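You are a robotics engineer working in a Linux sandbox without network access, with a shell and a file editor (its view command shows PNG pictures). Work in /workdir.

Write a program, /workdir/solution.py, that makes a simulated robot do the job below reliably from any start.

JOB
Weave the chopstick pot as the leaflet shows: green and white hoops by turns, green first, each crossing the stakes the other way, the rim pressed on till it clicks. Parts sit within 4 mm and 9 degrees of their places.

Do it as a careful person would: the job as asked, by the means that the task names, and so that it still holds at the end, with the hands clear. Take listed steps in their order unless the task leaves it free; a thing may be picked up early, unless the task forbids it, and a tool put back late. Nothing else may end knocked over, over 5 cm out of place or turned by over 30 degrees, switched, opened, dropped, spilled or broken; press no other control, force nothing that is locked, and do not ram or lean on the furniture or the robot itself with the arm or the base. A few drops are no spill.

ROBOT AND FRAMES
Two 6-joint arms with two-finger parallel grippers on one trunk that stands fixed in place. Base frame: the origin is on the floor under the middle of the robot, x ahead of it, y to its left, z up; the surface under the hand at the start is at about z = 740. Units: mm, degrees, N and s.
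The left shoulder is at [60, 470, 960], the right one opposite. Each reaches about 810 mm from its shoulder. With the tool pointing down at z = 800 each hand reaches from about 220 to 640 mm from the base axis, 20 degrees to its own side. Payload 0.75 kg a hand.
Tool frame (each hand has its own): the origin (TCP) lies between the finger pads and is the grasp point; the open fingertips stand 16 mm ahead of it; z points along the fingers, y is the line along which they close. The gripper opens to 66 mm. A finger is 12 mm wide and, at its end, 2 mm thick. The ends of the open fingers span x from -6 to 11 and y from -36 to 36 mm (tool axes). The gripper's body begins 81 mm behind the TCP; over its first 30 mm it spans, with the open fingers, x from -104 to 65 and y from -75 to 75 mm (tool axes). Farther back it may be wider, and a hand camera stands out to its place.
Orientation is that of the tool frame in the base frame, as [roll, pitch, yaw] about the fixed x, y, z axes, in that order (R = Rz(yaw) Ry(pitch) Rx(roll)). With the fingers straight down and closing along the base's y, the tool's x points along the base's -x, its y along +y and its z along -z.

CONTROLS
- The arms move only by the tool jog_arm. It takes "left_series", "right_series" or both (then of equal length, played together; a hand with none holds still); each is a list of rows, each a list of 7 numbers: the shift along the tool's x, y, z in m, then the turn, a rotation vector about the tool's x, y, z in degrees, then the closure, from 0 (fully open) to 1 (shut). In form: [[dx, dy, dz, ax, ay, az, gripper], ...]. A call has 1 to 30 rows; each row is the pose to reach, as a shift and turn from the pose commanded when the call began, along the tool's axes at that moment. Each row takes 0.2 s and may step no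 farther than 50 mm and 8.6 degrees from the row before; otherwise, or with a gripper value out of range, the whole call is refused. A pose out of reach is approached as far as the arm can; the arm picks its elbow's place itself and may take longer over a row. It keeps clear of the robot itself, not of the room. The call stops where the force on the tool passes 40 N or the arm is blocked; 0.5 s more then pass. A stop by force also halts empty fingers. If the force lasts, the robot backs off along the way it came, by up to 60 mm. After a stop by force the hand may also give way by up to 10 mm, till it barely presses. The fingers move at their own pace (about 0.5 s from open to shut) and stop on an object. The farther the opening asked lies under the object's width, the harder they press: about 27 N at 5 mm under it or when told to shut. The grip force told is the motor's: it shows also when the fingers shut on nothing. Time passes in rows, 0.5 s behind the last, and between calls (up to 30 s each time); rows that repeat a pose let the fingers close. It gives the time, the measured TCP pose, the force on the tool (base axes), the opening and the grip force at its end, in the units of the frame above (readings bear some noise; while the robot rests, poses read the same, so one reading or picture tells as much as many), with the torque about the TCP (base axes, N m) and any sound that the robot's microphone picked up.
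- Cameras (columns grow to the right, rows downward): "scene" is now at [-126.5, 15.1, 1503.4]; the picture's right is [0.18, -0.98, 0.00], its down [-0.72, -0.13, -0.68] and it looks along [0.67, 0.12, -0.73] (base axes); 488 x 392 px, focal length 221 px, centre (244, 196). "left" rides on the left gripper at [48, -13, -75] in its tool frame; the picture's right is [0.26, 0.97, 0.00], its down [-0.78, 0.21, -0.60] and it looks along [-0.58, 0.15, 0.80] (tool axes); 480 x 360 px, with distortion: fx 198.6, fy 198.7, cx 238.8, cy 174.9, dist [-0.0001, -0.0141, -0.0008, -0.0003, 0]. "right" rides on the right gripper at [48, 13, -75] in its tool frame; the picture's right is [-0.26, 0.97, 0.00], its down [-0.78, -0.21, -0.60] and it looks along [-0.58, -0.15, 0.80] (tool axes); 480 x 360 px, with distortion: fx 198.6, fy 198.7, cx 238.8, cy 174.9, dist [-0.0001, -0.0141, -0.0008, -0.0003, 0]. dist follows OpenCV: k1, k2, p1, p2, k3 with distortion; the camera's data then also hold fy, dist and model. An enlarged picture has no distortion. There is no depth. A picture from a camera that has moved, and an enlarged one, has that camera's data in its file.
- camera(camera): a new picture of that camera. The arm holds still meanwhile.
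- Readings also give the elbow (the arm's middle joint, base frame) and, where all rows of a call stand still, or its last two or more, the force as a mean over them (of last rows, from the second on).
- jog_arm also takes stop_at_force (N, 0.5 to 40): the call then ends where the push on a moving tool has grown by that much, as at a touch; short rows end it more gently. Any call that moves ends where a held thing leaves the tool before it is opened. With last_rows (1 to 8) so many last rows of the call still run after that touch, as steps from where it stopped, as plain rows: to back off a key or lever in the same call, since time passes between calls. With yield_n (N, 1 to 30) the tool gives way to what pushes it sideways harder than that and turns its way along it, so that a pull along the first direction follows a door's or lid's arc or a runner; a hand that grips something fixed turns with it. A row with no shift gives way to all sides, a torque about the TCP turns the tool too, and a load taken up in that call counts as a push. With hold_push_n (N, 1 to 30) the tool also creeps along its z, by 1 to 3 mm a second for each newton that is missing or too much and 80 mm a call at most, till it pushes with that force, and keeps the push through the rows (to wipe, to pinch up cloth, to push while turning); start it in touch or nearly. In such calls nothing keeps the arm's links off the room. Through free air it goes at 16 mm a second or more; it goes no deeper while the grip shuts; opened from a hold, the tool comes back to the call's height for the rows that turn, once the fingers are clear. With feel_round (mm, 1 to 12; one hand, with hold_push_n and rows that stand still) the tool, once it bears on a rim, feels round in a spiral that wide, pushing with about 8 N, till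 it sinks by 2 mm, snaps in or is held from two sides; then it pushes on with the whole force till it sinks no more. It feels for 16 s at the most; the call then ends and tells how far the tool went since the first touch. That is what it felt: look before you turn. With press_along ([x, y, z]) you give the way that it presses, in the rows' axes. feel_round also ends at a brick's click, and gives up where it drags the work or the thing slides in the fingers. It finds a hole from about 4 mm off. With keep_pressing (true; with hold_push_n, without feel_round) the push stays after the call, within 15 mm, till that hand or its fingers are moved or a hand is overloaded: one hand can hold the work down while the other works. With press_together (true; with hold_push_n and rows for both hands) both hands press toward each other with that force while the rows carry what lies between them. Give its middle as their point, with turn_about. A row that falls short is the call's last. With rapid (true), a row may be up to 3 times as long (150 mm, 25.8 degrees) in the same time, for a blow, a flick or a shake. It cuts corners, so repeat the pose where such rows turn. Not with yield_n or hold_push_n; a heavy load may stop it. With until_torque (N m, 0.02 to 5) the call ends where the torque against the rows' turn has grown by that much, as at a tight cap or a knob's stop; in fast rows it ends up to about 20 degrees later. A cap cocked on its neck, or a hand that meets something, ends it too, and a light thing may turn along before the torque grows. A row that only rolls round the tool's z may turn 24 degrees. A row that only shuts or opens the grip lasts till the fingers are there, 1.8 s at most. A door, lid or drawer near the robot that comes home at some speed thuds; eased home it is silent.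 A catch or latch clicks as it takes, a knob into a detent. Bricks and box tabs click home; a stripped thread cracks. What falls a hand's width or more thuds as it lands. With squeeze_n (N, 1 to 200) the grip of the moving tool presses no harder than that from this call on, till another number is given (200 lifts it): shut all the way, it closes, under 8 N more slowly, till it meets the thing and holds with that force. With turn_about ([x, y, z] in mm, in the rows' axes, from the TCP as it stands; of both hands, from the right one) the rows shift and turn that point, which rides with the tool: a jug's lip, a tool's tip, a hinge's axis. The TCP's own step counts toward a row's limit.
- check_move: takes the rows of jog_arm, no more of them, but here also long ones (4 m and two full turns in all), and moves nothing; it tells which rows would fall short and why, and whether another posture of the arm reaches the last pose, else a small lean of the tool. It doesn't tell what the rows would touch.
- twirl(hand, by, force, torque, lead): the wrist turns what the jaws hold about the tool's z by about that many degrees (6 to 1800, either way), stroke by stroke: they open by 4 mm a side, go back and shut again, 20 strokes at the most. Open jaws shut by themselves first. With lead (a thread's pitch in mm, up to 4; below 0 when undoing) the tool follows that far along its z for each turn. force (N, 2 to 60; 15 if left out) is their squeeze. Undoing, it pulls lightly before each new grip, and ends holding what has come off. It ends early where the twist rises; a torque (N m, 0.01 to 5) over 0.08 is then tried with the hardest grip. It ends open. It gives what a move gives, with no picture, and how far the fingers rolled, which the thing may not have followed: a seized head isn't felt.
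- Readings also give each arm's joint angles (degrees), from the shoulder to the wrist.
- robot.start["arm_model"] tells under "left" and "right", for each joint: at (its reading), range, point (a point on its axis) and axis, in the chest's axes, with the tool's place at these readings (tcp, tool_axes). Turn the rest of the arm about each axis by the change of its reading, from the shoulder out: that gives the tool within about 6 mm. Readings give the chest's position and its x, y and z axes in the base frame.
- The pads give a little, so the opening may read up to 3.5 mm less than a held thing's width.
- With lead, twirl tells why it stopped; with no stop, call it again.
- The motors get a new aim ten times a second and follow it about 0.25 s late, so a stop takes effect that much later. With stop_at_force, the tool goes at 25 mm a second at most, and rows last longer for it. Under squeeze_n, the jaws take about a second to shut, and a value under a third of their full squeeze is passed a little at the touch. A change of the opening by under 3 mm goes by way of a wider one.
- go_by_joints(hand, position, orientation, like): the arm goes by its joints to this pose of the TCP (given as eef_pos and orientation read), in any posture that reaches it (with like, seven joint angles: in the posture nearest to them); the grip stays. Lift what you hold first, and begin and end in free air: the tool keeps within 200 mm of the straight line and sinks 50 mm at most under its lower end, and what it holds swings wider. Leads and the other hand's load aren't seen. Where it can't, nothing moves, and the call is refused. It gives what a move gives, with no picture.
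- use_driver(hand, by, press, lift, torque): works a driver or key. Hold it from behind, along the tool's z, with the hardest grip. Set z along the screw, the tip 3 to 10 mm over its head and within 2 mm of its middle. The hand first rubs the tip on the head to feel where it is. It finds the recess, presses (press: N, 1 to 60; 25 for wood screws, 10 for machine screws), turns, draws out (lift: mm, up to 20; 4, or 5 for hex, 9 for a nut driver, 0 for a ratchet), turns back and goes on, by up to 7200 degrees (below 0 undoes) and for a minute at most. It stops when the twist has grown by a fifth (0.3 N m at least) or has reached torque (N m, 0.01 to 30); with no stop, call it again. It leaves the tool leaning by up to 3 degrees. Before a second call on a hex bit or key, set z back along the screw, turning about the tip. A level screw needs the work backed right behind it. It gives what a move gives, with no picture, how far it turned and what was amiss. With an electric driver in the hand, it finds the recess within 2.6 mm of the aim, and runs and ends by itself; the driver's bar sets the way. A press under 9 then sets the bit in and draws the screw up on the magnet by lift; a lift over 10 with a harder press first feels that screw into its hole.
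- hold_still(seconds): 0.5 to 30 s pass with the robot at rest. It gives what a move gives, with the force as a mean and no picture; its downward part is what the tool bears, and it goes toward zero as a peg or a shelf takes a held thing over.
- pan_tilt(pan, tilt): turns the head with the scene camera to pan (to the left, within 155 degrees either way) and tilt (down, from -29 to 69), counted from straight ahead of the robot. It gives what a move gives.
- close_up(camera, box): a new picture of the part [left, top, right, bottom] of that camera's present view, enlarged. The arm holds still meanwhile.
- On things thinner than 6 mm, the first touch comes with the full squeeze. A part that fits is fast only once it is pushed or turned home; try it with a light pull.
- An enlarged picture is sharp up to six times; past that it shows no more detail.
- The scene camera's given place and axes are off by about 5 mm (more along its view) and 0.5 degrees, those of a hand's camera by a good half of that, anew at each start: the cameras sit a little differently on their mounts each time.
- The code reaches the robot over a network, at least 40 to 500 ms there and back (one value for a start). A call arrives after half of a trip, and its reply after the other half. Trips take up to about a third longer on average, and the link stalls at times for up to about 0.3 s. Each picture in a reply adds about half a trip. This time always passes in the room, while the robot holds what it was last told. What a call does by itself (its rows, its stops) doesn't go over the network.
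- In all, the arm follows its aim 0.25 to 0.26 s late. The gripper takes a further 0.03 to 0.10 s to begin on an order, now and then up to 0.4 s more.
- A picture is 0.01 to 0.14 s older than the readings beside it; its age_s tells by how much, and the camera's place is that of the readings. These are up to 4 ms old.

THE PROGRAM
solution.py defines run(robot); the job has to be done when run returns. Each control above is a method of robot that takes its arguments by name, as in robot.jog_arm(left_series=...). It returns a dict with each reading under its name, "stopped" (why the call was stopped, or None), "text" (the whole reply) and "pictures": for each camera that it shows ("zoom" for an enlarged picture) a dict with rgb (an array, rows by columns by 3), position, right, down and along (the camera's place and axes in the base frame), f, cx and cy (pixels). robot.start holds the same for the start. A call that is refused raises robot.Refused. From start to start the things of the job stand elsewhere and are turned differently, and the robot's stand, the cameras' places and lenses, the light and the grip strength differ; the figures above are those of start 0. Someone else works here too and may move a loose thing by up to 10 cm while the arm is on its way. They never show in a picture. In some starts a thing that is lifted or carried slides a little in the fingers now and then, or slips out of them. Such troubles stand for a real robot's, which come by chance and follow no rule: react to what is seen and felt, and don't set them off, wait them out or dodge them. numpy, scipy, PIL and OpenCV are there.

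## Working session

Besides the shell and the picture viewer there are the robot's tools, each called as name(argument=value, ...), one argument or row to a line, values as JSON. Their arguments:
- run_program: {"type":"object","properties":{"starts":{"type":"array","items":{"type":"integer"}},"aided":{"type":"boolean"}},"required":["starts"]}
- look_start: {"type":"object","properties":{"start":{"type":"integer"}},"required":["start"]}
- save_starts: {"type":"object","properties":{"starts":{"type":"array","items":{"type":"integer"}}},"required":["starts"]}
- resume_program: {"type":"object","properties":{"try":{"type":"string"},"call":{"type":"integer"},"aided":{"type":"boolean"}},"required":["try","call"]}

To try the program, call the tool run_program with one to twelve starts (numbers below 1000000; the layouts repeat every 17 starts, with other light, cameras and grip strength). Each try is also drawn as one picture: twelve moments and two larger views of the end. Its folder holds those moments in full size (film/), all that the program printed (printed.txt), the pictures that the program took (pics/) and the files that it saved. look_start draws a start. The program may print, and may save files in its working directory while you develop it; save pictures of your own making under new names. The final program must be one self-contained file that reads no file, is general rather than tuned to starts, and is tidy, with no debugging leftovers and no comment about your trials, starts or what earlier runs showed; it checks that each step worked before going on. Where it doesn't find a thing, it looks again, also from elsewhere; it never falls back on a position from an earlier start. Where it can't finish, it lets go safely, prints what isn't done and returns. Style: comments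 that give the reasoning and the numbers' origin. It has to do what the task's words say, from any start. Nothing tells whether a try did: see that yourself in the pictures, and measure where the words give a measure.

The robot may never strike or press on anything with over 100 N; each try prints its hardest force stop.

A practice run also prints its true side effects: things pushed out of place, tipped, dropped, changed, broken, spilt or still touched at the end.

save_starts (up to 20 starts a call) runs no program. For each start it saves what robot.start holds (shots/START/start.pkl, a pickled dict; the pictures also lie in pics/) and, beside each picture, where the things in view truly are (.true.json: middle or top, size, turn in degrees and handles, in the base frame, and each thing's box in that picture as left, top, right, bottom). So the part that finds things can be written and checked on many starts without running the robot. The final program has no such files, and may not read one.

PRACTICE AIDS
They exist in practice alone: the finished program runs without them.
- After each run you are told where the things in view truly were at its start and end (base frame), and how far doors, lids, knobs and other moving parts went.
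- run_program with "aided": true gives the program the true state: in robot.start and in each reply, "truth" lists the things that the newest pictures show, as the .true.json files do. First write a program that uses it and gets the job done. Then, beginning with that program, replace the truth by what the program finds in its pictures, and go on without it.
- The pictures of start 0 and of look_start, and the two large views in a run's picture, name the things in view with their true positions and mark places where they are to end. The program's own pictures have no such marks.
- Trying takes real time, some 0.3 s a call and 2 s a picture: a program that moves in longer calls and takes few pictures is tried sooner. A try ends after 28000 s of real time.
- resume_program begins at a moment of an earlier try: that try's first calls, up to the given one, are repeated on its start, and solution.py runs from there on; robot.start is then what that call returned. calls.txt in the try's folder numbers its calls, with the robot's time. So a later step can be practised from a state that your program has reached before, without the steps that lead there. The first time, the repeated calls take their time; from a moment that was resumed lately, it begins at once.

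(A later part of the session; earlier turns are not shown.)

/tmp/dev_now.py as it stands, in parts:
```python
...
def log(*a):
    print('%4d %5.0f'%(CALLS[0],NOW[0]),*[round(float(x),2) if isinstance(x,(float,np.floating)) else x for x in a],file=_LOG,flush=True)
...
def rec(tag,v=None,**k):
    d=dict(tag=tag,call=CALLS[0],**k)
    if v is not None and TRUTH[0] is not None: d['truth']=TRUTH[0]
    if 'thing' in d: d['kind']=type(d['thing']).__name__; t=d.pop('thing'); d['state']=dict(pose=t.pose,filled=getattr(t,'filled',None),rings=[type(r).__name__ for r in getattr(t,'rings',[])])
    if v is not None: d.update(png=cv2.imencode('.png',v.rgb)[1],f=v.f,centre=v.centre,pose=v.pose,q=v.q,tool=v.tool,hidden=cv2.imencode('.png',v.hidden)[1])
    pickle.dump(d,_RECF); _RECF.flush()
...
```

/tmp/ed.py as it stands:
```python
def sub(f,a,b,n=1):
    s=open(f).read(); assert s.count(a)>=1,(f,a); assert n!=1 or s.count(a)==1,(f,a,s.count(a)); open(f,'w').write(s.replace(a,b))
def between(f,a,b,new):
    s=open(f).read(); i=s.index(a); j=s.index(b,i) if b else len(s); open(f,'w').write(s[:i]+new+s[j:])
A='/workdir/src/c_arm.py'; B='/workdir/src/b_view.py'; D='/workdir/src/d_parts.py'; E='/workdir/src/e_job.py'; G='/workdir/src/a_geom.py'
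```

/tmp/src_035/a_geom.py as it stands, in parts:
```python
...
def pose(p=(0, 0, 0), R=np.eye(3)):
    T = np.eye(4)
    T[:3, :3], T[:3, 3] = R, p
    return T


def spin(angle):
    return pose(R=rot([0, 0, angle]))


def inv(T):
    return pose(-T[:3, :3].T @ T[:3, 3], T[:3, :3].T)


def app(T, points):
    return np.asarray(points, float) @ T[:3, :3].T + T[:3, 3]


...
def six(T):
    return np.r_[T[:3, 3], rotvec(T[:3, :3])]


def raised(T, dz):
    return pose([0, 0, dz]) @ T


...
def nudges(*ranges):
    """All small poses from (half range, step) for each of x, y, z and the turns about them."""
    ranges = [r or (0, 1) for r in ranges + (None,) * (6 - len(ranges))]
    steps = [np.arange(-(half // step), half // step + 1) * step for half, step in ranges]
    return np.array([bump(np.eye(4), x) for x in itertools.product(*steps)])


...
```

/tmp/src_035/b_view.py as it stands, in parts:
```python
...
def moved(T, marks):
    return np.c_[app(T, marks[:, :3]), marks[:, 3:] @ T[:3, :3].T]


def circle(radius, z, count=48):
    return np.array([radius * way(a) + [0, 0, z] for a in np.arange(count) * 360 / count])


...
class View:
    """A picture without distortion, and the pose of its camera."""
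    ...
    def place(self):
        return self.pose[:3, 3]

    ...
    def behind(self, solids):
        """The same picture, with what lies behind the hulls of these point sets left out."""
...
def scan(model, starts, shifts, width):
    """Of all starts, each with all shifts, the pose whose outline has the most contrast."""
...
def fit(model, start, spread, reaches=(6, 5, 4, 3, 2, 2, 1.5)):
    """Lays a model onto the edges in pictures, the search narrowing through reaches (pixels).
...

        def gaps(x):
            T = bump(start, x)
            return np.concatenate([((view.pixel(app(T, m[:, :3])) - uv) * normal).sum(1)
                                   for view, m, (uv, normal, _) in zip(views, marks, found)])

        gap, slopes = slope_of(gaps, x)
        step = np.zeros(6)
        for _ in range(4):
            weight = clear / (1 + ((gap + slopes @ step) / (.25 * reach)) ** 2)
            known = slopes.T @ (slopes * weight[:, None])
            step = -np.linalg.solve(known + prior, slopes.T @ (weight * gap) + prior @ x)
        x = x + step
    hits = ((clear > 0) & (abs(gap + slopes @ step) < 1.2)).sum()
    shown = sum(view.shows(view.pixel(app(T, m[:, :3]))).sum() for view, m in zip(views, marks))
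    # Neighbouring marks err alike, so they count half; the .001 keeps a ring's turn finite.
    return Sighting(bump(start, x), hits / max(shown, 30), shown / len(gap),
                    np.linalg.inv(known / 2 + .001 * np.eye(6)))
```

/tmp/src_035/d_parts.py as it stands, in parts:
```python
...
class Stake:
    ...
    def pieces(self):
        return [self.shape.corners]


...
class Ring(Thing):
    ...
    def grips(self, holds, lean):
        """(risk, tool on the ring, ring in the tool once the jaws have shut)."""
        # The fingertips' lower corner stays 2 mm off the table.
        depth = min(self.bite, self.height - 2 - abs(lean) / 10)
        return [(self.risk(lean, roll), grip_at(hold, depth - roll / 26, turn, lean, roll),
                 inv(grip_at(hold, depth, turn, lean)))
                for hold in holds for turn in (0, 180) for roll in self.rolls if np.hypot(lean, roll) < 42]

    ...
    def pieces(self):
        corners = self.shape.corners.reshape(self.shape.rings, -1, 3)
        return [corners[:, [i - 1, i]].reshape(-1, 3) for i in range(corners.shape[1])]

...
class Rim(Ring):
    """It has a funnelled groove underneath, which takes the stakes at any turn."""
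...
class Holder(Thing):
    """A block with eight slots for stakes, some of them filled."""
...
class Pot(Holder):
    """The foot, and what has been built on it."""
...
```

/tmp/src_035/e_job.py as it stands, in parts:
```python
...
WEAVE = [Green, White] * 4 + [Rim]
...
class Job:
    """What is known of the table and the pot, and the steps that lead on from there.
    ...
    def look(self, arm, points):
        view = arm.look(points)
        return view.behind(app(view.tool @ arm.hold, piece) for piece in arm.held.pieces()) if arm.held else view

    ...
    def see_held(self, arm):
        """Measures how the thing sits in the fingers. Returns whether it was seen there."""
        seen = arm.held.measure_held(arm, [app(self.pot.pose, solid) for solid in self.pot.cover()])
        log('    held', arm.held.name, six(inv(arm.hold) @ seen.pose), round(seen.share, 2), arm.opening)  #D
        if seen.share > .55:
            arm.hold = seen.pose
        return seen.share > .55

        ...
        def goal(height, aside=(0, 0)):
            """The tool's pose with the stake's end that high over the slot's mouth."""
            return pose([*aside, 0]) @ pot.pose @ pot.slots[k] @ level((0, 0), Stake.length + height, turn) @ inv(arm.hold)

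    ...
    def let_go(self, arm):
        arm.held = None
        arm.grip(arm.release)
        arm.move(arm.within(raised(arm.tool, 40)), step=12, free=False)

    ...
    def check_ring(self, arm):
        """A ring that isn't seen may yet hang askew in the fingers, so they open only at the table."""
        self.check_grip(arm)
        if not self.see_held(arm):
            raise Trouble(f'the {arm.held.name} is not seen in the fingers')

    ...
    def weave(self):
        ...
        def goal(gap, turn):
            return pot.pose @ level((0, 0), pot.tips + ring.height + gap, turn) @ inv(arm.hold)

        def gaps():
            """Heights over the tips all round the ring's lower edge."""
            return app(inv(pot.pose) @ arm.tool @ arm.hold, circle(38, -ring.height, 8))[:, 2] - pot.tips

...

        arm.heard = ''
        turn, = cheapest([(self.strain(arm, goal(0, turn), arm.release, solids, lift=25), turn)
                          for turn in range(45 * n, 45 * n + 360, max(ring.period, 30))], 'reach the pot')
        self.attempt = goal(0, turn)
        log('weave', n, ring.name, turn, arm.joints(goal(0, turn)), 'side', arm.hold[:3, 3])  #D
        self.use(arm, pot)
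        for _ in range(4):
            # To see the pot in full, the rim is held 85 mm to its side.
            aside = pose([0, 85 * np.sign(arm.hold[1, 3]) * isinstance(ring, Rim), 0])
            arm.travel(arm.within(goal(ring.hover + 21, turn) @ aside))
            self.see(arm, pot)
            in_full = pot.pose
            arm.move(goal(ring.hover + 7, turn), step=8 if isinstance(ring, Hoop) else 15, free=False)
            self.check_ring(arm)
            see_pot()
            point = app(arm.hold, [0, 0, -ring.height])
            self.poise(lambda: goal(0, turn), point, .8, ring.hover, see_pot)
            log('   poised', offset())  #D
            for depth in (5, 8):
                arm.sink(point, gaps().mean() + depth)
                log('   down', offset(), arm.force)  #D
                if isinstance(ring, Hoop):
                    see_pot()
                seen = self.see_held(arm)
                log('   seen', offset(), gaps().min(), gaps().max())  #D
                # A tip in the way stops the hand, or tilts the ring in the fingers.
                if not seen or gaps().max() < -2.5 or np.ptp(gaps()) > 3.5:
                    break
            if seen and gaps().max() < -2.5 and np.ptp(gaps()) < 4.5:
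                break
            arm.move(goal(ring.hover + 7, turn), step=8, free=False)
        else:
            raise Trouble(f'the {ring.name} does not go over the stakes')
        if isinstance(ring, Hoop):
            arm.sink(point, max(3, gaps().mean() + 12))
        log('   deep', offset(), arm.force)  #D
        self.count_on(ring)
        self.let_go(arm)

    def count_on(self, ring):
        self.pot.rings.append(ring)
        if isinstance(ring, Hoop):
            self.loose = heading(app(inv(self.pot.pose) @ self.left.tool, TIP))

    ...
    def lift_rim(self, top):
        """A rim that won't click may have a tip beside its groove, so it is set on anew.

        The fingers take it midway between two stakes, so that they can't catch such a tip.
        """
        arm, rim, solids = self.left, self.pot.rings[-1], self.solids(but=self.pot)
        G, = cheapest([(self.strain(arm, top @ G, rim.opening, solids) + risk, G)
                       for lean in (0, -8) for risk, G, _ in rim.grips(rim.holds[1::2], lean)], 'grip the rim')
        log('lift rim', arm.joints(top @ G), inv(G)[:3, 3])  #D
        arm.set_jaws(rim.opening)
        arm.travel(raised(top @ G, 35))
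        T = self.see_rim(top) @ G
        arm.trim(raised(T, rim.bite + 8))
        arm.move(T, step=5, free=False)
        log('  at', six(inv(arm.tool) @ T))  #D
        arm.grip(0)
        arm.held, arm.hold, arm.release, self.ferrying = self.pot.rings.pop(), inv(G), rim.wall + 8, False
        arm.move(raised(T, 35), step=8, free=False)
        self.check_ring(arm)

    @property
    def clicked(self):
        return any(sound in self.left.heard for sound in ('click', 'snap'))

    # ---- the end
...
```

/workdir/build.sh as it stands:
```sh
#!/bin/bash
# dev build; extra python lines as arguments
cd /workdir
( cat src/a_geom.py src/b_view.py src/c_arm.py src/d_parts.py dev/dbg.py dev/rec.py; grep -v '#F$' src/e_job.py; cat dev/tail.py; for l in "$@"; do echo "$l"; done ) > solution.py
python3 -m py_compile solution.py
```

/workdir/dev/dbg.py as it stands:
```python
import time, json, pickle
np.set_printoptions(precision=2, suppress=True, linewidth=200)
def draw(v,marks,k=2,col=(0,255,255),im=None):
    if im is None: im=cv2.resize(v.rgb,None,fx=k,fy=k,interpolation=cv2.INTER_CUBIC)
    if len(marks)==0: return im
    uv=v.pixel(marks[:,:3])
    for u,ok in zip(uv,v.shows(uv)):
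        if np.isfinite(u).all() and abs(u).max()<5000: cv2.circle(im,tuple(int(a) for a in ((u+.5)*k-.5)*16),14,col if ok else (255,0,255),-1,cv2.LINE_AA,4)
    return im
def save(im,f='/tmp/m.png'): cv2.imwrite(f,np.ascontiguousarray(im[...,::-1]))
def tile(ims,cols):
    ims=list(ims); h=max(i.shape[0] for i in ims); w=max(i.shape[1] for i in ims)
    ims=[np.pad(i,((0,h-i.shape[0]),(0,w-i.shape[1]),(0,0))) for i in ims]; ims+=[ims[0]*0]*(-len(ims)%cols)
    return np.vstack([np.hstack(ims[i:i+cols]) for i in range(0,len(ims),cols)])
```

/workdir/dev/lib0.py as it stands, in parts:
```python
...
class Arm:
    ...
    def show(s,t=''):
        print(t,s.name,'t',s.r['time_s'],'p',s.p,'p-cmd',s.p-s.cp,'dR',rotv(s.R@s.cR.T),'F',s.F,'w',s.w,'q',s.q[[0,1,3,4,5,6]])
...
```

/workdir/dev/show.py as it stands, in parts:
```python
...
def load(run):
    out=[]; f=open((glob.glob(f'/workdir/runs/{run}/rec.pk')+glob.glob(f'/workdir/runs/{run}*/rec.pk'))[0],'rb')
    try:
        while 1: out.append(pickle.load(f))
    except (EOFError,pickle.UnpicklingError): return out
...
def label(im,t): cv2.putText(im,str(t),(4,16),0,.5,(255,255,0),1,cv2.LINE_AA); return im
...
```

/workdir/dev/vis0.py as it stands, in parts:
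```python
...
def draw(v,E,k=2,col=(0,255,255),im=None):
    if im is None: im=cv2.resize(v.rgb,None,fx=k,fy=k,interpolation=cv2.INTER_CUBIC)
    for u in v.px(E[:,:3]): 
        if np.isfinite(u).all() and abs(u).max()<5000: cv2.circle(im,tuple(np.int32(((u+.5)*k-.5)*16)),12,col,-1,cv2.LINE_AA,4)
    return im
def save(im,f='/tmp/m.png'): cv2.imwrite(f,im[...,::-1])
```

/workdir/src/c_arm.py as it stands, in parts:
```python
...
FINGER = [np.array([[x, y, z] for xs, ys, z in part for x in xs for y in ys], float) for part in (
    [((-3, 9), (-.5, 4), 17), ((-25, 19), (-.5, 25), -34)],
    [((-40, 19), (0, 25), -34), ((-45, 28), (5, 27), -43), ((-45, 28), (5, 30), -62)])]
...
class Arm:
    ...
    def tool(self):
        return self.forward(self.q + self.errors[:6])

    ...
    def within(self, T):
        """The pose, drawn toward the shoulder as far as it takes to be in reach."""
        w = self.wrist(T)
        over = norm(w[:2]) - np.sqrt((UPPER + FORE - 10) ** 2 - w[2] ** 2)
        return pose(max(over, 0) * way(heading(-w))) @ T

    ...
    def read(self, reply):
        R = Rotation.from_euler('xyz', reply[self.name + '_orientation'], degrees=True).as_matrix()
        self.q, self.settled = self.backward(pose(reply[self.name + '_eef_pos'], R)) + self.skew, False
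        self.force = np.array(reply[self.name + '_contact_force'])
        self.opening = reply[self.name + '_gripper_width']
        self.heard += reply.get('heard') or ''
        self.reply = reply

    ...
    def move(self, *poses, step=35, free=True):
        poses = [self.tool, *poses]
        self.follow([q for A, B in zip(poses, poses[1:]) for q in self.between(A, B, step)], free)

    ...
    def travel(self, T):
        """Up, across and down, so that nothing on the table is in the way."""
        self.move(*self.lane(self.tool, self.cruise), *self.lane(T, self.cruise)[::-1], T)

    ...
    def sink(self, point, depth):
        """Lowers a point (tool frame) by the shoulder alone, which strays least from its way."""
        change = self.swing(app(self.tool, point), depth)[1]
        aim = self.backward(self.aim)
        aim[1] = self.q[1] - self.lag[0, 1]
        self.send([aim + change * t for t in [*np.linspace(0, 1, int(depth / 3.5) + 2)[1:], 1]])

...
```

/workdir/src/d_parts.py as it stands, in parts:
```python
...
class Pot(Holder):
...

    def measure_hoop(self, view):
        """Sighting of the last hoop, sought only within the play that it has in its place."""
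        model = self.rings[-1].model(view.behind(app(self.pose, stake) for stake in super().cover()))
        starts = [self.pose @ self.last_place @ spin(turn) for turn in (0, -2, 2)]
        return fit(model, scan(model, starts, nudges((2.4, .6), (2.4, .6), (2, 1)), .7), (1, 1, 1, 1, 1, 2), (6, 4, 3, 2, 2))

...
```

View /tmp/m2.png

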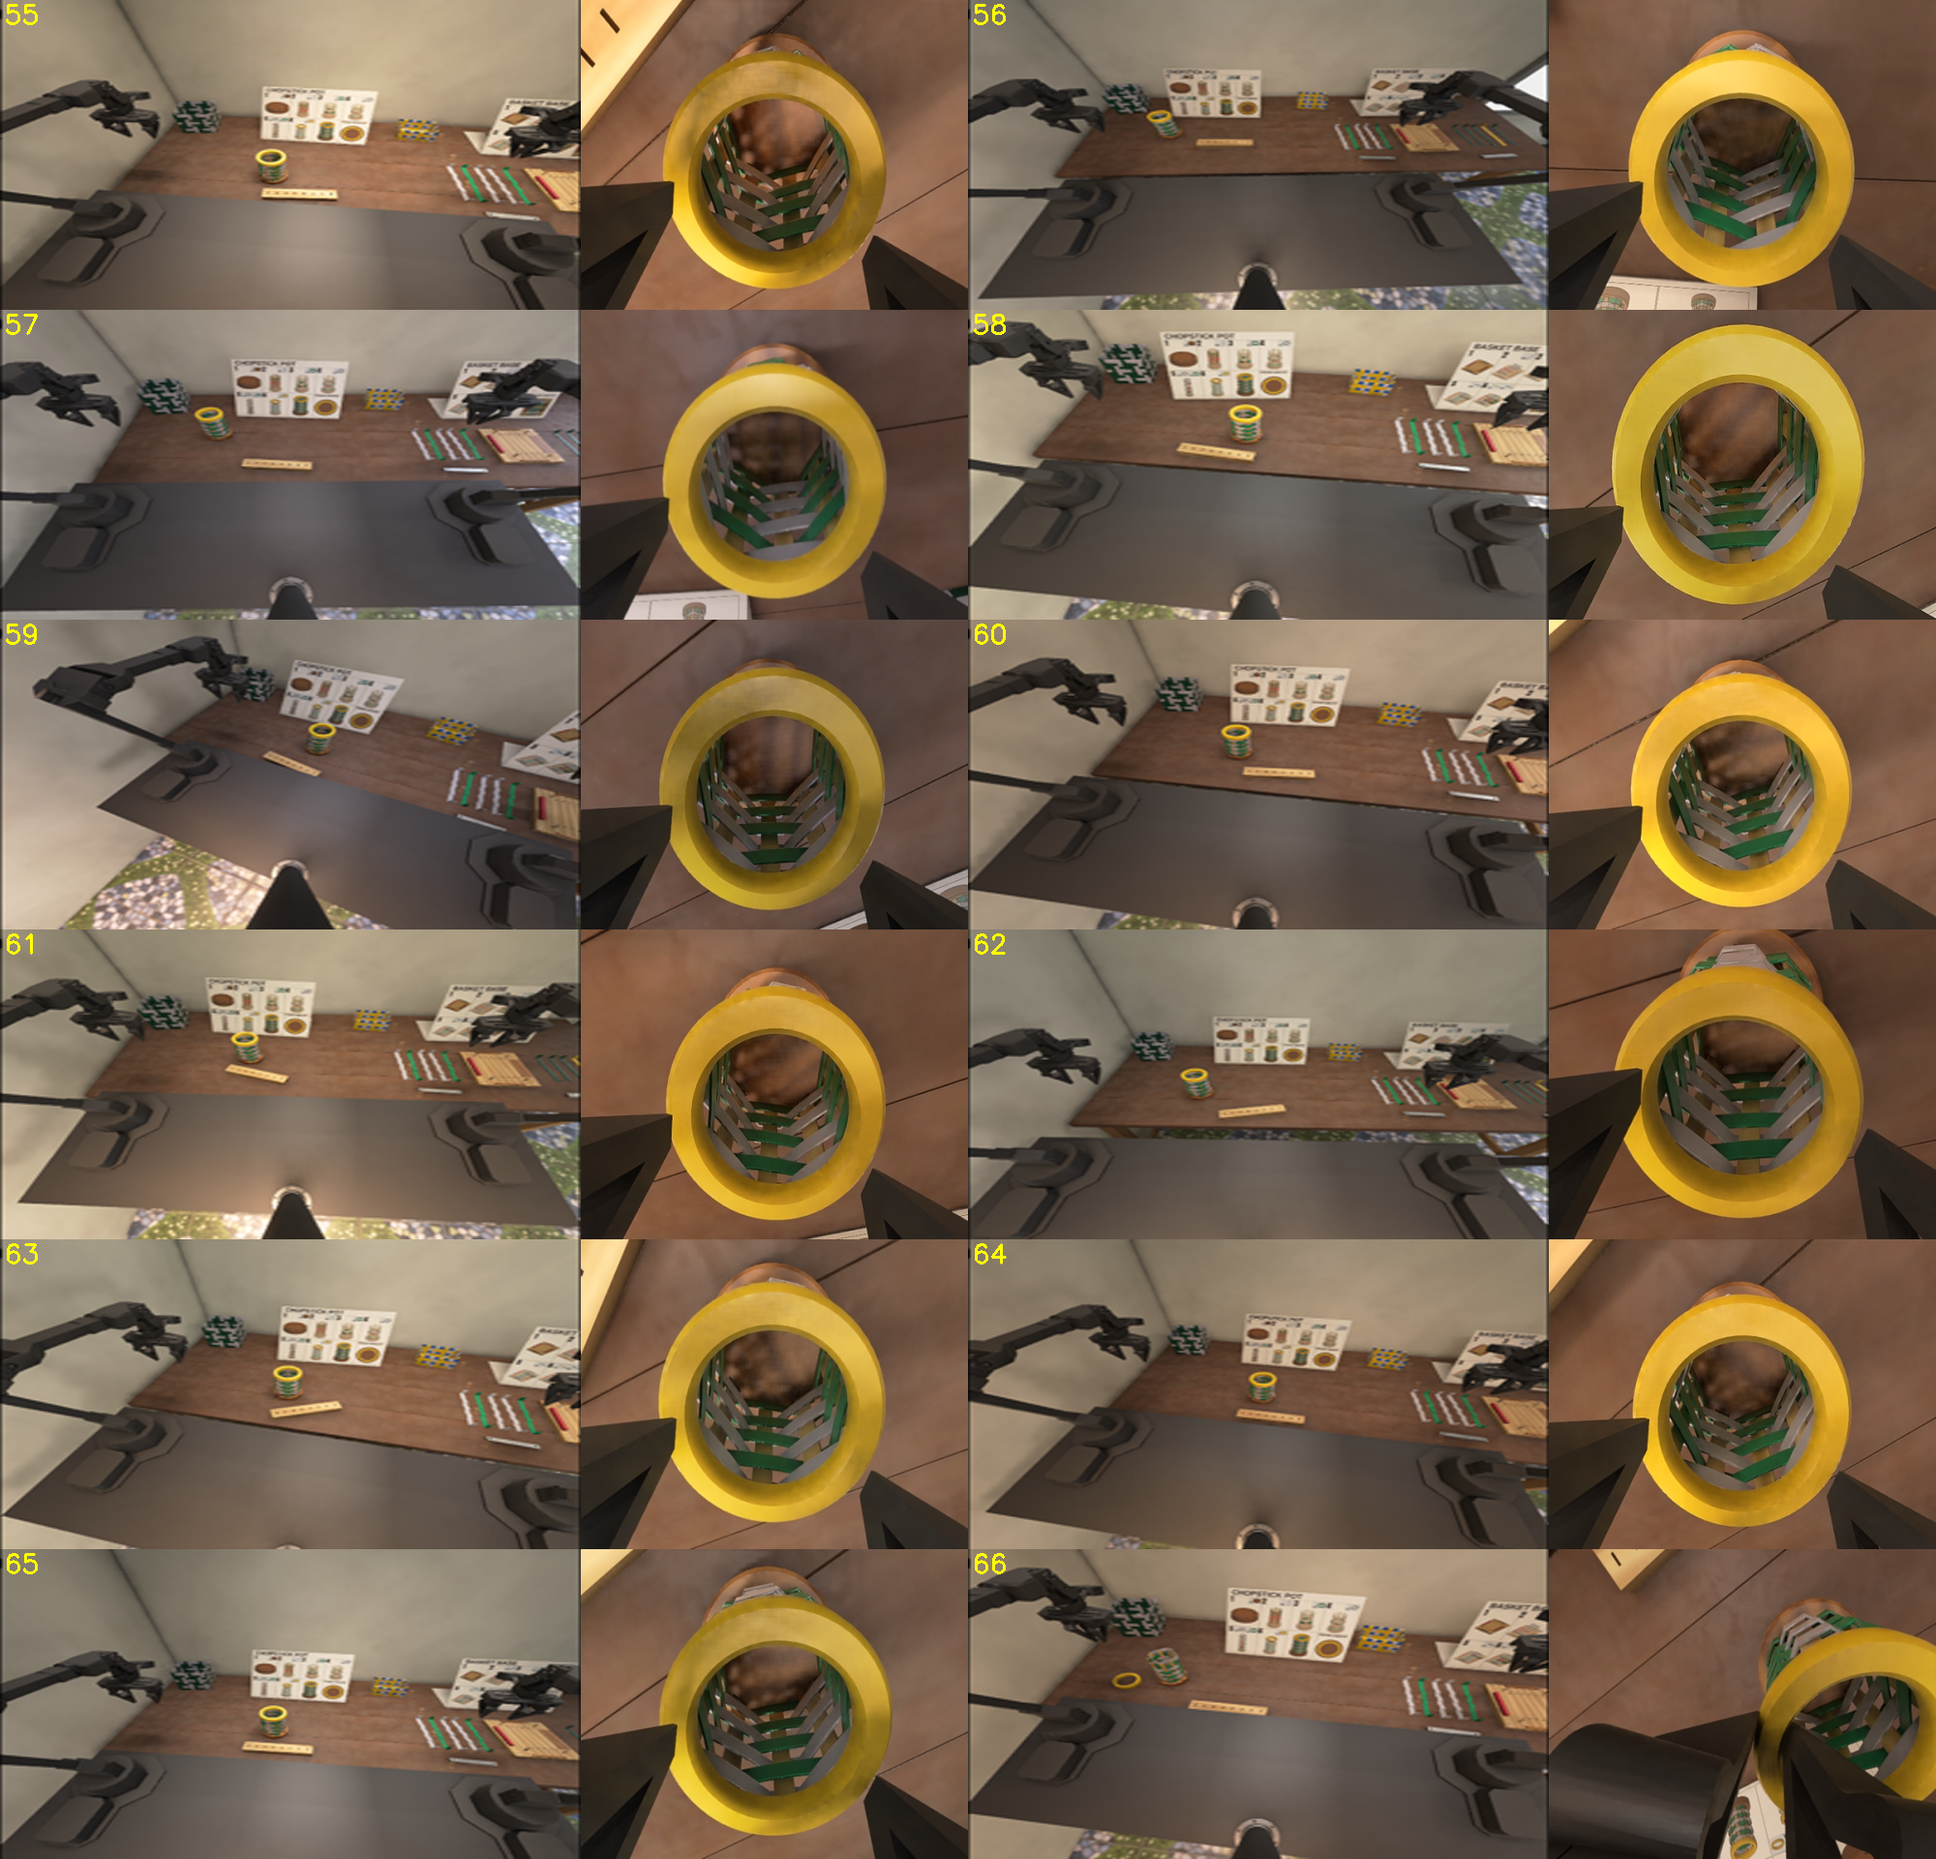

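```bash
cd /workdir; cat runs/0[23]*/log.txt | grep -o "{'heard': '[^']*'}" | sort | uniq -c; sed -n 1,40p dev/show.py; cat runs/036_start66/pics/826_zoom.json; cat src/a_geom.py | sed -n 1,127p | grep -A3 "^def "|grep -v "^--"|grep -v '^$' | head -90
```

```text
     46 {'heard': 'snap'}
    155 {'heard': 'thud'}
import sys,glob
def log(*a): pass
def rec(*a,**k): pass
def note(*a): pass
for f in ('a_geom','b_view','c_arm','d_parts','e_job'): exec(open(f'/workdir/src/{f}.py').read())
exec(open('/workdir/dev/dbg.py').read())
def load(run):
    out=[]; f=open((glob.glob(f'/workdir/runs/{run}/rec.pk')+glob.glob(f'/workdir/runs/{run}*/rec.pk'))[0],'rb')
    try:
        while 1: out.append(pickle.load(f))
    except (EOFError,pickle.UnpicklingError): return out
def mk(d):
    R=d['pose'][:3,:3]; rgb=d['rgb'] if 'rgb' in d else cv2.imdecode(d['png'],-1)
    v=View(dict(rgb=rgb,f=d['f'],cx=d['centre'][0]+.5,cy=d['centre'][1]+.5,position=d['pose'][:3,3],right=R[:,0],down=R[:,1],along=R[:,2]))
    v.hidden=cv2.imdecode(d['hidden'],-1) if 'png' in d else np.unpackbits(d['hidden'])[:v.hidden.size].reshape(v.hidden.shape).copy(); v.q=d.get('q'); v.tool=d.get('tool'); return v
def thing_of(d):
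    K=globals()[d['kind']]; t=K()
    if 'state' in d:
        t.pose=d['state']['pose']
        if d['state']['filled'] is not None: t.filled=d['state']['filled']
        if K is Pot: t.rings=[globals()[r]() for r in d['state']['rings']]
    return t
def label(im,t): cv2.putText(im,str(t),(4,16),0,.5,(255,255,0),1,cv2.LINE_AA); return im
def pic(d,k=1,marks=True):
    v=mk(d); im=cv2.resize(v.rgb,None,fx=k,fy=k,interpolation=cv2.INTER_CUBIC); T=d.get('T')
    if marks and T is not None:
        if 'm' in d: draw(v,moved(T,d['m']),k,im=im)
        elif d.get('kind')=='Stake': draw(v,moved(T,Stake.shape.outline(T,v)[::2]),k,im=im)
        elif 'kind' in d:
            for vv,mo,_ in thing_of(d).model(v,T): draw(vv,moved(T,mo(T,vv)),k,im=im)
    return label(im,'%s %s %s %.2f'%(d['call'],d['tag'],d.get('kind',''),d.get('share',0)))
if __name__=='__main__' and len(sys.argv)>2:
    R=load(sys.argv[1]); sel=eval('lambda d,c,t,k:'+sys.argv[2]); a=sys.argv[3:]+[None]*3
    ds=[d for d in R if sel(d,d['call'],d['tag'],d.get('kind'))]; print(len(ds))
    save(tile([pic(d,float(a[1] or 1),a[2]!='0') for d in ds[:16]],int(a[0] or 4)))
{"position": [332.3, 114.0, 1181.2], "right": [-0.3313, 0.9398, 0.085], "down": [0.7751, 0.2196, 0.5925], "along": [0.538, 0.2621, -0.8011], "f": 366.4, "cx": 265.8, "cy": 329.6, "age_s": 0.129}def rot(v):
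    return cv2.Rodrigues(np.radians(np.array(v, float)))[0]
def rotvec(R):
    return Rotation.from_matrix(R).as_rotvec(degrees=True)
def pose(p=(0, 0, 0), R=np.eye(3)):
    T = np.eye(4)
    T[:3, :3], T[:3, 3] = R, p
    return T
def spin(angle):
    return pose(R=rot([0, 0, angle]))
def inv(T):
    return pose(-T[:3, :3].T @ T[:3, 3], T[:3, :3].T)
def app(T, points):
    return np.asarray(points, float) @ T[:3, :3].T + T[:3, 3]
def bump(T, x):
    """T shifted by x[:3] and turned by x[3:] along its own axes."""
    return T @ pose(x[:3], rot(x[3:6]))
def six(T):
    return np.r_[T[:3, 3], rotvec(T[:3, :3])]
def raised(T, dz):
    return pose([0, 0, dz]) @ T
def norm(v):
    return np.linalg.norm(v, axis=-1)
def unit(v):
    return v / (norm(v)[..., None] + 1e-9)
def heading(v):
    return np.degrees(np.arctan2(v[1], v[0]))
def way(angle):
    return rot([0, 0, angle])[:, 0]
def wrap(angle, period=360):
    return (angle + period / 2) % period - period / 2
def level(xy, z, yaw=0):
    return pose([xy[0], xy[1], z]) @ spin(yaw)
def down(yaw, lean=0):
    """Fingers down with the tool's x toward yaw, then leant toward its x."""
    return rot([0, 0, yaw]) @ np.diag([1., -1, -1]) @ rot([0, lean, 0])
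def upright(T):
    return level(T[:2, 3], T[2, 3], heading(T[:3, 0]))
def tilt(T):
    return np.degrees(np.arccos(np.clip(T[2, 2], -1, 1)))
def apart(A, B):
    """Distance between two poses as seen from above."""
    return norm(A[:2, 3] - B[:2, 3])
def off_line(points, a, b):
    """Distance of points from the segment between a and b."""
    t = np.clip((points - a) @ (b - a) / ((b - a) @ (b - a) + 1e-9), 0, 1)
    return norm(points - a - t[..., None] * (b - a))
def nudges(*ranges):
    """All small poses from (half range, step) for each of x, y, z and the turns about them."""
    ranges = [r or (0, 1) for r in ranges + (None,) * (6 - len(ranges))]
    steps = [np.arange(-(half // step), half // step + 1) * step for half, step in ranges]
def slope_of(function, x):
    value = function(x)
    return value, np.stack([(function(x + d) - value) / .001 for d in .001 * np.eye(len(x))], 1)
```

```bash
cd /workdir; python3 - <<'E'
exec(open('/tmp/ed.py').read())
sub(D,'''    def measure_hoop(self, view):''','''    def measure_under(self, view, rim):
        """Sighting of the foot as it would hang under a rim at that pose; 2 degrees of tilt there are 5 mm here."""
        T = rim @ inv(self.place(8))
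        model = super().model(view, T)
        return fit(model, scan(model, [T], nudges((6, 1), (6, 1)), .7), (3, 3, 3, .5, .5, .03))

    def measure_hoop(self, view):''')
E
cat > /tmp/hang.py <<'E'
exec(open('/workdir/dev/show.py').read().split("if __name__")[0])
u,_,w=np.linalg.svd(np.c_[[0.26,0.97,0],[-.78,.21,-.6],[-.58,.15,.8]]); mount=pose([48,-13,-75],u@w)
def view(run,n):
    j=json.load(open(f'/workdir/runs/{run}/pics/{n}_zoom.json')); j['rgb']=cv2.imread(f'/workdir/runs/{run}/pics/{n}_zoom.png')[...,::-1].copy()
    v=View(j); v.tool=v.pose@inv(mount)
    return v.behind(app(v.tool,(part+[0,5,0])*[1,s,1]) for s in (-1,1) for part in FINGER)
rim=Rim(); pot=Pot(); pot.filled=set(range(8)); pot.rings=[k() for k in WEAVE[:8]]
v=view('036_start66',814)
starts=[v.tool@h for lean in (0,-4,4,-8,8,-15,15) for _,_,h in rim.grips(rim.holds[:1],lean)]
s=fit(rim.model(v),scan(rim.model(v),starts,nudges((6,1.5),(6,1.5),(6,2)),.7),(4,4,4,6,6,6),(10,8,6,4,3,2,2,1.5)); hold=inv(v.tool)@s.pose; print(s.share,six(hold))
ims=[]
for n in (798,800,803,810,814,818,822,824,826,830):
    v=view('036_start66',n); R=v.tool@hold; v=v.behind(app(R,p) for p in rim.pieces())
    out=[pot.measure_under(v,R@spin(a)) for a in (0,15,30)]; s=out[0]
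    print(n,[(round(x.share,2),round(x.shown,2)) for x in out],six(inv(R@inv(pot.place(8)))@s.pose), R[2,3])
    im=v.rgb.copy()
    for vv,mo,_ in Holder.model(pot,v,s.pose): draw(vv,moved(s.pose,mo(s.pose,vv)),1,im=im)
    ims.append(label(im,n))
save(tile(ims,4))
E
python3 /tmp/hang.py
```

```text
0.8679245283018868 [   5.13   35.52    4.98  127.51 -125.72    1.01]
798 [(np.float64(0.03), np.float64(0.32)), (np.float64(0.11), np.float64(0.34)), (np.float64(0.08), np.float64(0.39))] [ 5.18 -6.21  0.05 -0.    0.   -0.  ] 794.4560034525792
800 [(np.float64(0.1), np.float64(0.08)), (np.float64(0.17), np.float64(0.06)), (np.float64(0.1), np.float64(0.08))] [-4.74  5.16 -0.16 -0.    0.01  0.  ] 944.0833898869132
803 [(np.float64(0.44), np.float64(0.44)), (np.float64(0.44), np.float64(0.44)), (np.float64(0.47), np.float64(0.44))] [ 4.26 -2.91 -1.2   0.02  0.01  0.  ] 929.8470250371805
810 [(np.float64(0.48), np.float64(0.45)), (np.float64(0.47), np.float64(0.45)), (np.float64(0.51), np.float64(0.45))] [ 2.94 -6.74 -2.39  0.05 -0.01  0.  ] 922.6297856083529
814 [(np.float64(0.96), np.float64(0.39)), (np.float64(0.99), np.float64(0.38)), (np.float64(0.99), np.float64(0.39))] [ 0.36  0.01 -1.03 -0.01  0.02  0.  ] 902.976535778768
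818 [(np.float64(0.76), np.float64(0.38)), (np.float64(0.76), np.float64(0.36)), (np.float64(0.76), np.float64(0.36))] [ 0.46  0.3  -1.24  0.    0.01  0.  ] 932.2294579573972
822 [(np.float64(0.64), np.float64(0.39)), (np.float64(0.63), np.float64(0.36)), (np.float64(0.64), np.float64(0.38))] [ 0.74  0.31 -0.72  0.    0.01  0.  ] 1033.3768606197782
824 [(np.float64(0.59), np.float64(0.4)), (np.float64(0.61), np.float64(0.39)), (np.float64(0.61), np.float64(0.39))] [ 0.88  0.35 -0.98  0.    0.02  0.  ] 1094.7210714655046
826 [(np.float64(0.66), np.float64(0.4)), (np.float64(0.69), np.float64(0.39)), (np.float64(0.68), np.float64(0.39))] [ 1.11  0.41 -0.9   0.01  0.    0.  ] 1104.4412688906007
830 [(np.float64(0.66), np.float64(0.38)), (np.float64(0.65), np.float64(0.38)), (np.float64(0.65), np.float64(0.39))] [ 1.38  0.48 -1.08  0.01  0.01  0.  ] 1036.1511419604342
```

View /tmp/m.png

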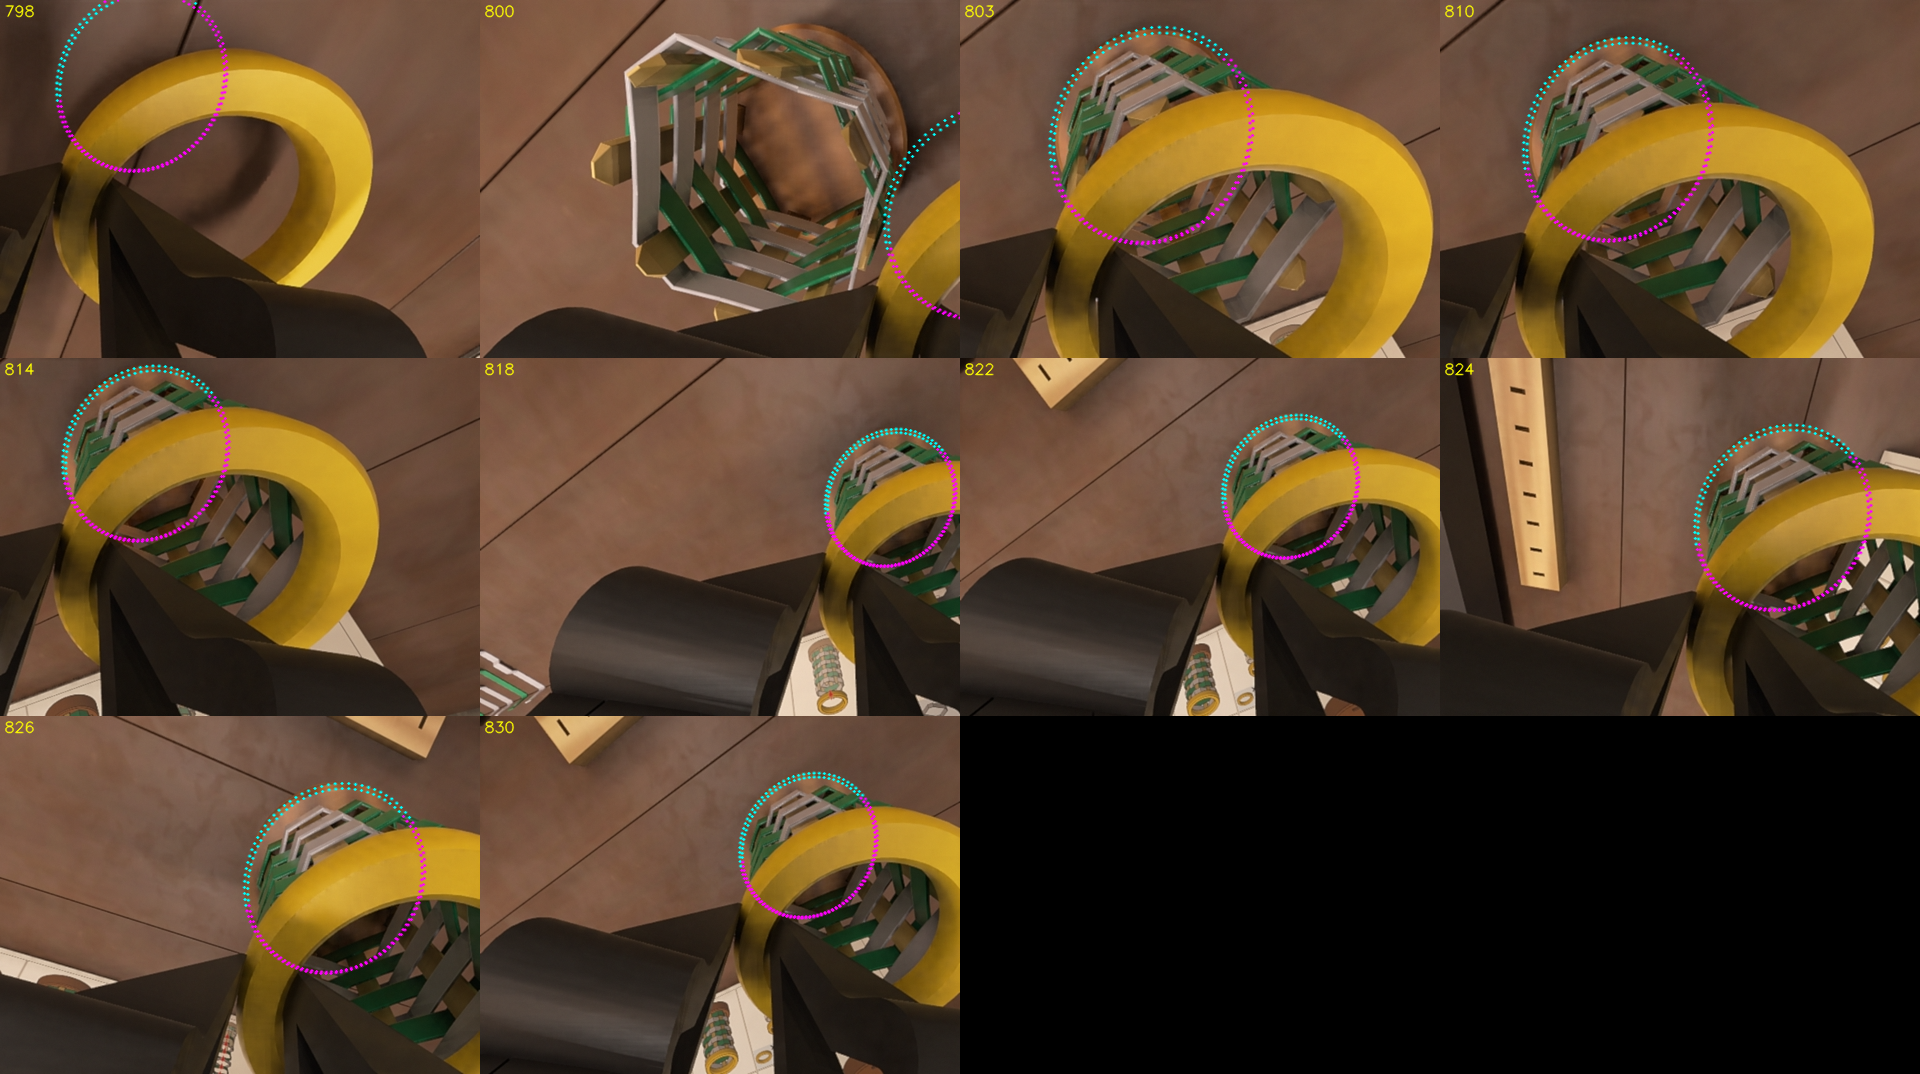

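```bash
cd /workdir; python3 - <<'E'
exec(open('/tmp/ed.py').read())
sub(E,'''            # To see the pot in full, the rim is held 85 mm to its side.
            aside = pose([0, 85 * np.sign(arm.hold[1, 3]) * isinstance(ring, Rim), 0])
            arm.travel(arm.within(goal(ring.hover + 21, turn) @ aside))
''','''            arm.travel(self.lookout(goal(ring.hover + 7, turn)))
''')
sub(E,'''                if not seen or gaps().max() < -2.5 or np.ptp(gaps()) > 3.5:
                    break
            if seen and gaps().max() < -2.5 and np.ptp(gaps()) < 4.5:
                break
            arm.move(goal(ring.hover + 7, turn), step=8, free=False)
''','''                if self.clicked or not seen or gaps().max() < -2.5 or np.ptp(gaps()) > 3.5:
                    break
            over = seen and gaps().max() < -2.5 and np.ptp(gaps()) < 4.5
            over = over and not SPOIL(self, point)  #D
            if over or not self.lift_off(goal(ring.hover + 7, turn)):
                break
''')
sub(E,'''    def count_on(self, ring):
''','''    def lookout(self, T):
        """From a pose over the pot, one that shows it in full; for that the rim is held 85 mm to its side."""
        arm = self.left
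        return arm.within(raised(T, 14) @ pose([0, 85 * np.sign(arm.hold[1, 3]) * isinstance(arm.held, Rim), 0]))

    def lift_off(self, T):
        """Lifts the held ring off the stakes by way of pose T. Returns whether it came off.

        The rim may go home while it is still in the fingers. If the pot then comes along, it is set back.
        """
        arm, start = self.left, self.left.tool
        if self.clicked:
            return False
        arm.move(T, self.lookout(T), step=8, free=False)
        if self.clicked or isinstance(arm.held, Rim) and self.pot_hangs():
            arm.move(T, start, step=8, free=False)
            log('   set back', six(inv(start) @ arm.tool), arm.force)  #D
            return False
        return True

    def pot_hangs(self):
        """Of a foot that hangs under the held rim, over half of the outline is found; a fifth may be found by chance."""
        rim = self.left.tool @ self.left.hold
        view = self.look(self.left, app(rim, circle(70, -self.pot.tips, 12)))
        seen = self.pot.measure_under(view, rim); rec('hangs', view, T=seen.pose, m=Pot.edge, share=seen.share); log('   hangs', seen.share)  #D
        return self.pot.measure_under(view, rim).share > .45

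    def count_on(self, ring):
''')
sub(E,'''        arm.move(raised(T, 35), step=8, free=False)
        self.check_ring(arm)

    @property
    def clicked(self):
        return any(sound in self.left.heard for sound in ('click', 'snap'))
''','''        if self.lift_off(raised(T, 30)):
            self.check_ring(arm)
        else:
            self.count_on(rim)
            self.let_go(arm)

    @property
    def clicked(self):
        return len(self.pot.rings) >= 8 and any(sound in self.left.heard for sound in ('click', 'snap'))
''')
E
grep -n "def press_rim" -A36 src/e_job.py
```

```text
849:    def press_rim(self):
850-        """Presses across the rim with the open fingertips, in the middle and to either side, harder by steps, till it clicks."""
851-        arm, pot = self.left, self.pot
852-        self.use(arm, pot)
853-        # Till it clicks it sits 3 mm above its place.
854-        top = upright(raised(pot.pose @ pot.last_place, 3))
855-
856-        def hand(ahead):
857-            touch = level(top[:2, 3], top[2, 3], arm.bearing(top)) @ pose([ahead, 0, 0])
858-            poses = [grip_at(touch, 0, 0, lean) for lean in range(0, -31, -5)]
859-            return next((T for T in poses if arm.reaches(raised(T, 25))), poses[-1])
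860-
861-        arm.set_jaws(66)
862-        arm.travel(raised(hand(0), 25))
863-        top = self.see_rim(top)
864-        for force, ahead in itertools.product((10, 16, 22), (0, 12, -12)):
865-            if self.clicked:
866-                break
867-            arm.touch(hand(ahead), force)
868-            log('  press', force, ahead, six(inv(hand(ahead)) @ arm.tool), arm.force, arm.heard[-20:])  #D
869-            arm.move(raised(hand(ahead), 25), step=8, free=False)
870-            top = self.see_rim(top)
871-        if not self.clicked:
872-            self.lift_rim(top)
873-            raise Trouble('the rim has not clicked')
874-        for turn in (0, 60):  #D
875-            arm.travel(arm.vantage(pot.pose @ pose([0, 0, 70]), 260, turn, lean=-35))  #D
876-            rec('woven', arm.look(pot.around(20)), thing=copy.deepcopy(pot))  #D
877-        self.done = True
878-
879-    def see_rim(self, top):
880-        view = self.left.look(app(top, circle(55, 0)))
881-        seen = self.pot.rings[-1].measure(view, upright(top))
882-        rec('rim', view, T=seen.pose, kind='Rim', share=seen.share); log('  rim', six(inv(upright(top)) @ seen.pose), seen.share)  #D
883-        if seen.share < .5 or tilt(seen.pose) > 12:
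884-            raise Lost('the rim is not where it was', self.pot)
885-        return seen.pose @ spin(heading((inv(seen.pose) @ top)[:3, 0]))
```

```bash
cd /workdir; python3 - <<'E'
exec(open('/tmp/ed.py').read())
sub(E,'''        for _ in range(4):
            arm.travel(self.lookout(goal(ring.hover + 7, turn)))
''','''        arm.travel(self.lookout(goal(ring.hover + 7, turn)))
        for _ in range(4):
''')
sub(E,'''"""Lifts the held ring off the stakes by way of pose T. Returns whether it came off.''','''"""Lifts the held ring off the stakes to pose T, and goes on to the lookout. Returns whether it came off.''')
E
cat >> dev/rec.py <<'E'
SPOILING=False
def SPOIL(job,point):
    arm=job.left
    if not SPOILING or not isinstance(arm.held,Rim) or getattr(job,'spoilt',0)>=2: return False
    job.spoilt=getattr(job,'spoilt',0)+1
    for d in (5,7,9):
        if not job.clicked: arm.sink(point,d); job.see_held(arm); log('   SPOIL',d,arm.force,arm.heard)
    if job.clicked:
        job.spoilt=2; heard,arm.heard=arm.heard,''; old=Job.count_on
        def count_on(self,ring): self.left.heard+=heard; old(self,ring)
        Job.count_on=count_on
    return True
E
./build.sh "SPOILING=True"; cat runs/02[6-9]_*/printed.txt runs/03*/printed.txt | grep "Trying" | cut -c1-70 | sed 's/green\|white//' | sort | uniq -c | sort -rn | head -30; ls -d runs/02[6-9]_* runs/03* | wc -l; grep -l "stake has slipped\|stake is not in" runs/*/printed.txt; grep -l "rim has slipped\|rim is not in" runs/*/printed.txt
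```

```text
     21 Trying again: found no rim.
     18 Trying again: the  hoop is not where it was.
     12 Trying again: the fingers missed the  hoop.
      9 Trying again: the rim has not clicked.
      8 Trying again: the foot is not where it was.
      8 Trying again: the fingers missed the stake.
      6 Trying again: the  hoop is not seen in the fingers.
      4 Trying again: the left arm was stopped: stopped in row 12 (left hand):
      3 Trying again: the rim is not in the fingers.
      3 Trying again: the  hoop has slipped from the fingers.
      2 Trying again: the rim has slipped from the fingers.
      2 Trying again: the rim does not go over the stakes.
      2 Trying again: the  hoop is nowhere near its old place.
      1 Trying again: the stake does not find its slot.
      1 Trying again: the rim is nowhere near its old place.
      1 Trying again: the rim is not where it was.
      1 Trying again: the rack has not come along.
      1 Trying again: the left arm was stopped: stopped in row 5 (left hand): 
      1 Trying again: the left arm was stopped: stopped in row 23 (left hand):
      1 Trying again: the  hoop does not go over the stakes.
      1 Trying again: the  hoop cannot be brought over its place.
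      1 Trying again: found no foot.
72
runs/024_start18/printed.txt
runs/024_start19/printed.txt
runs/026_start27/printed.txt
runs/026_start3/printed.txt
runs/026_start8/printed.txt
runs/027_start40/printed.txt
runs/028_start46/printed.txt
```

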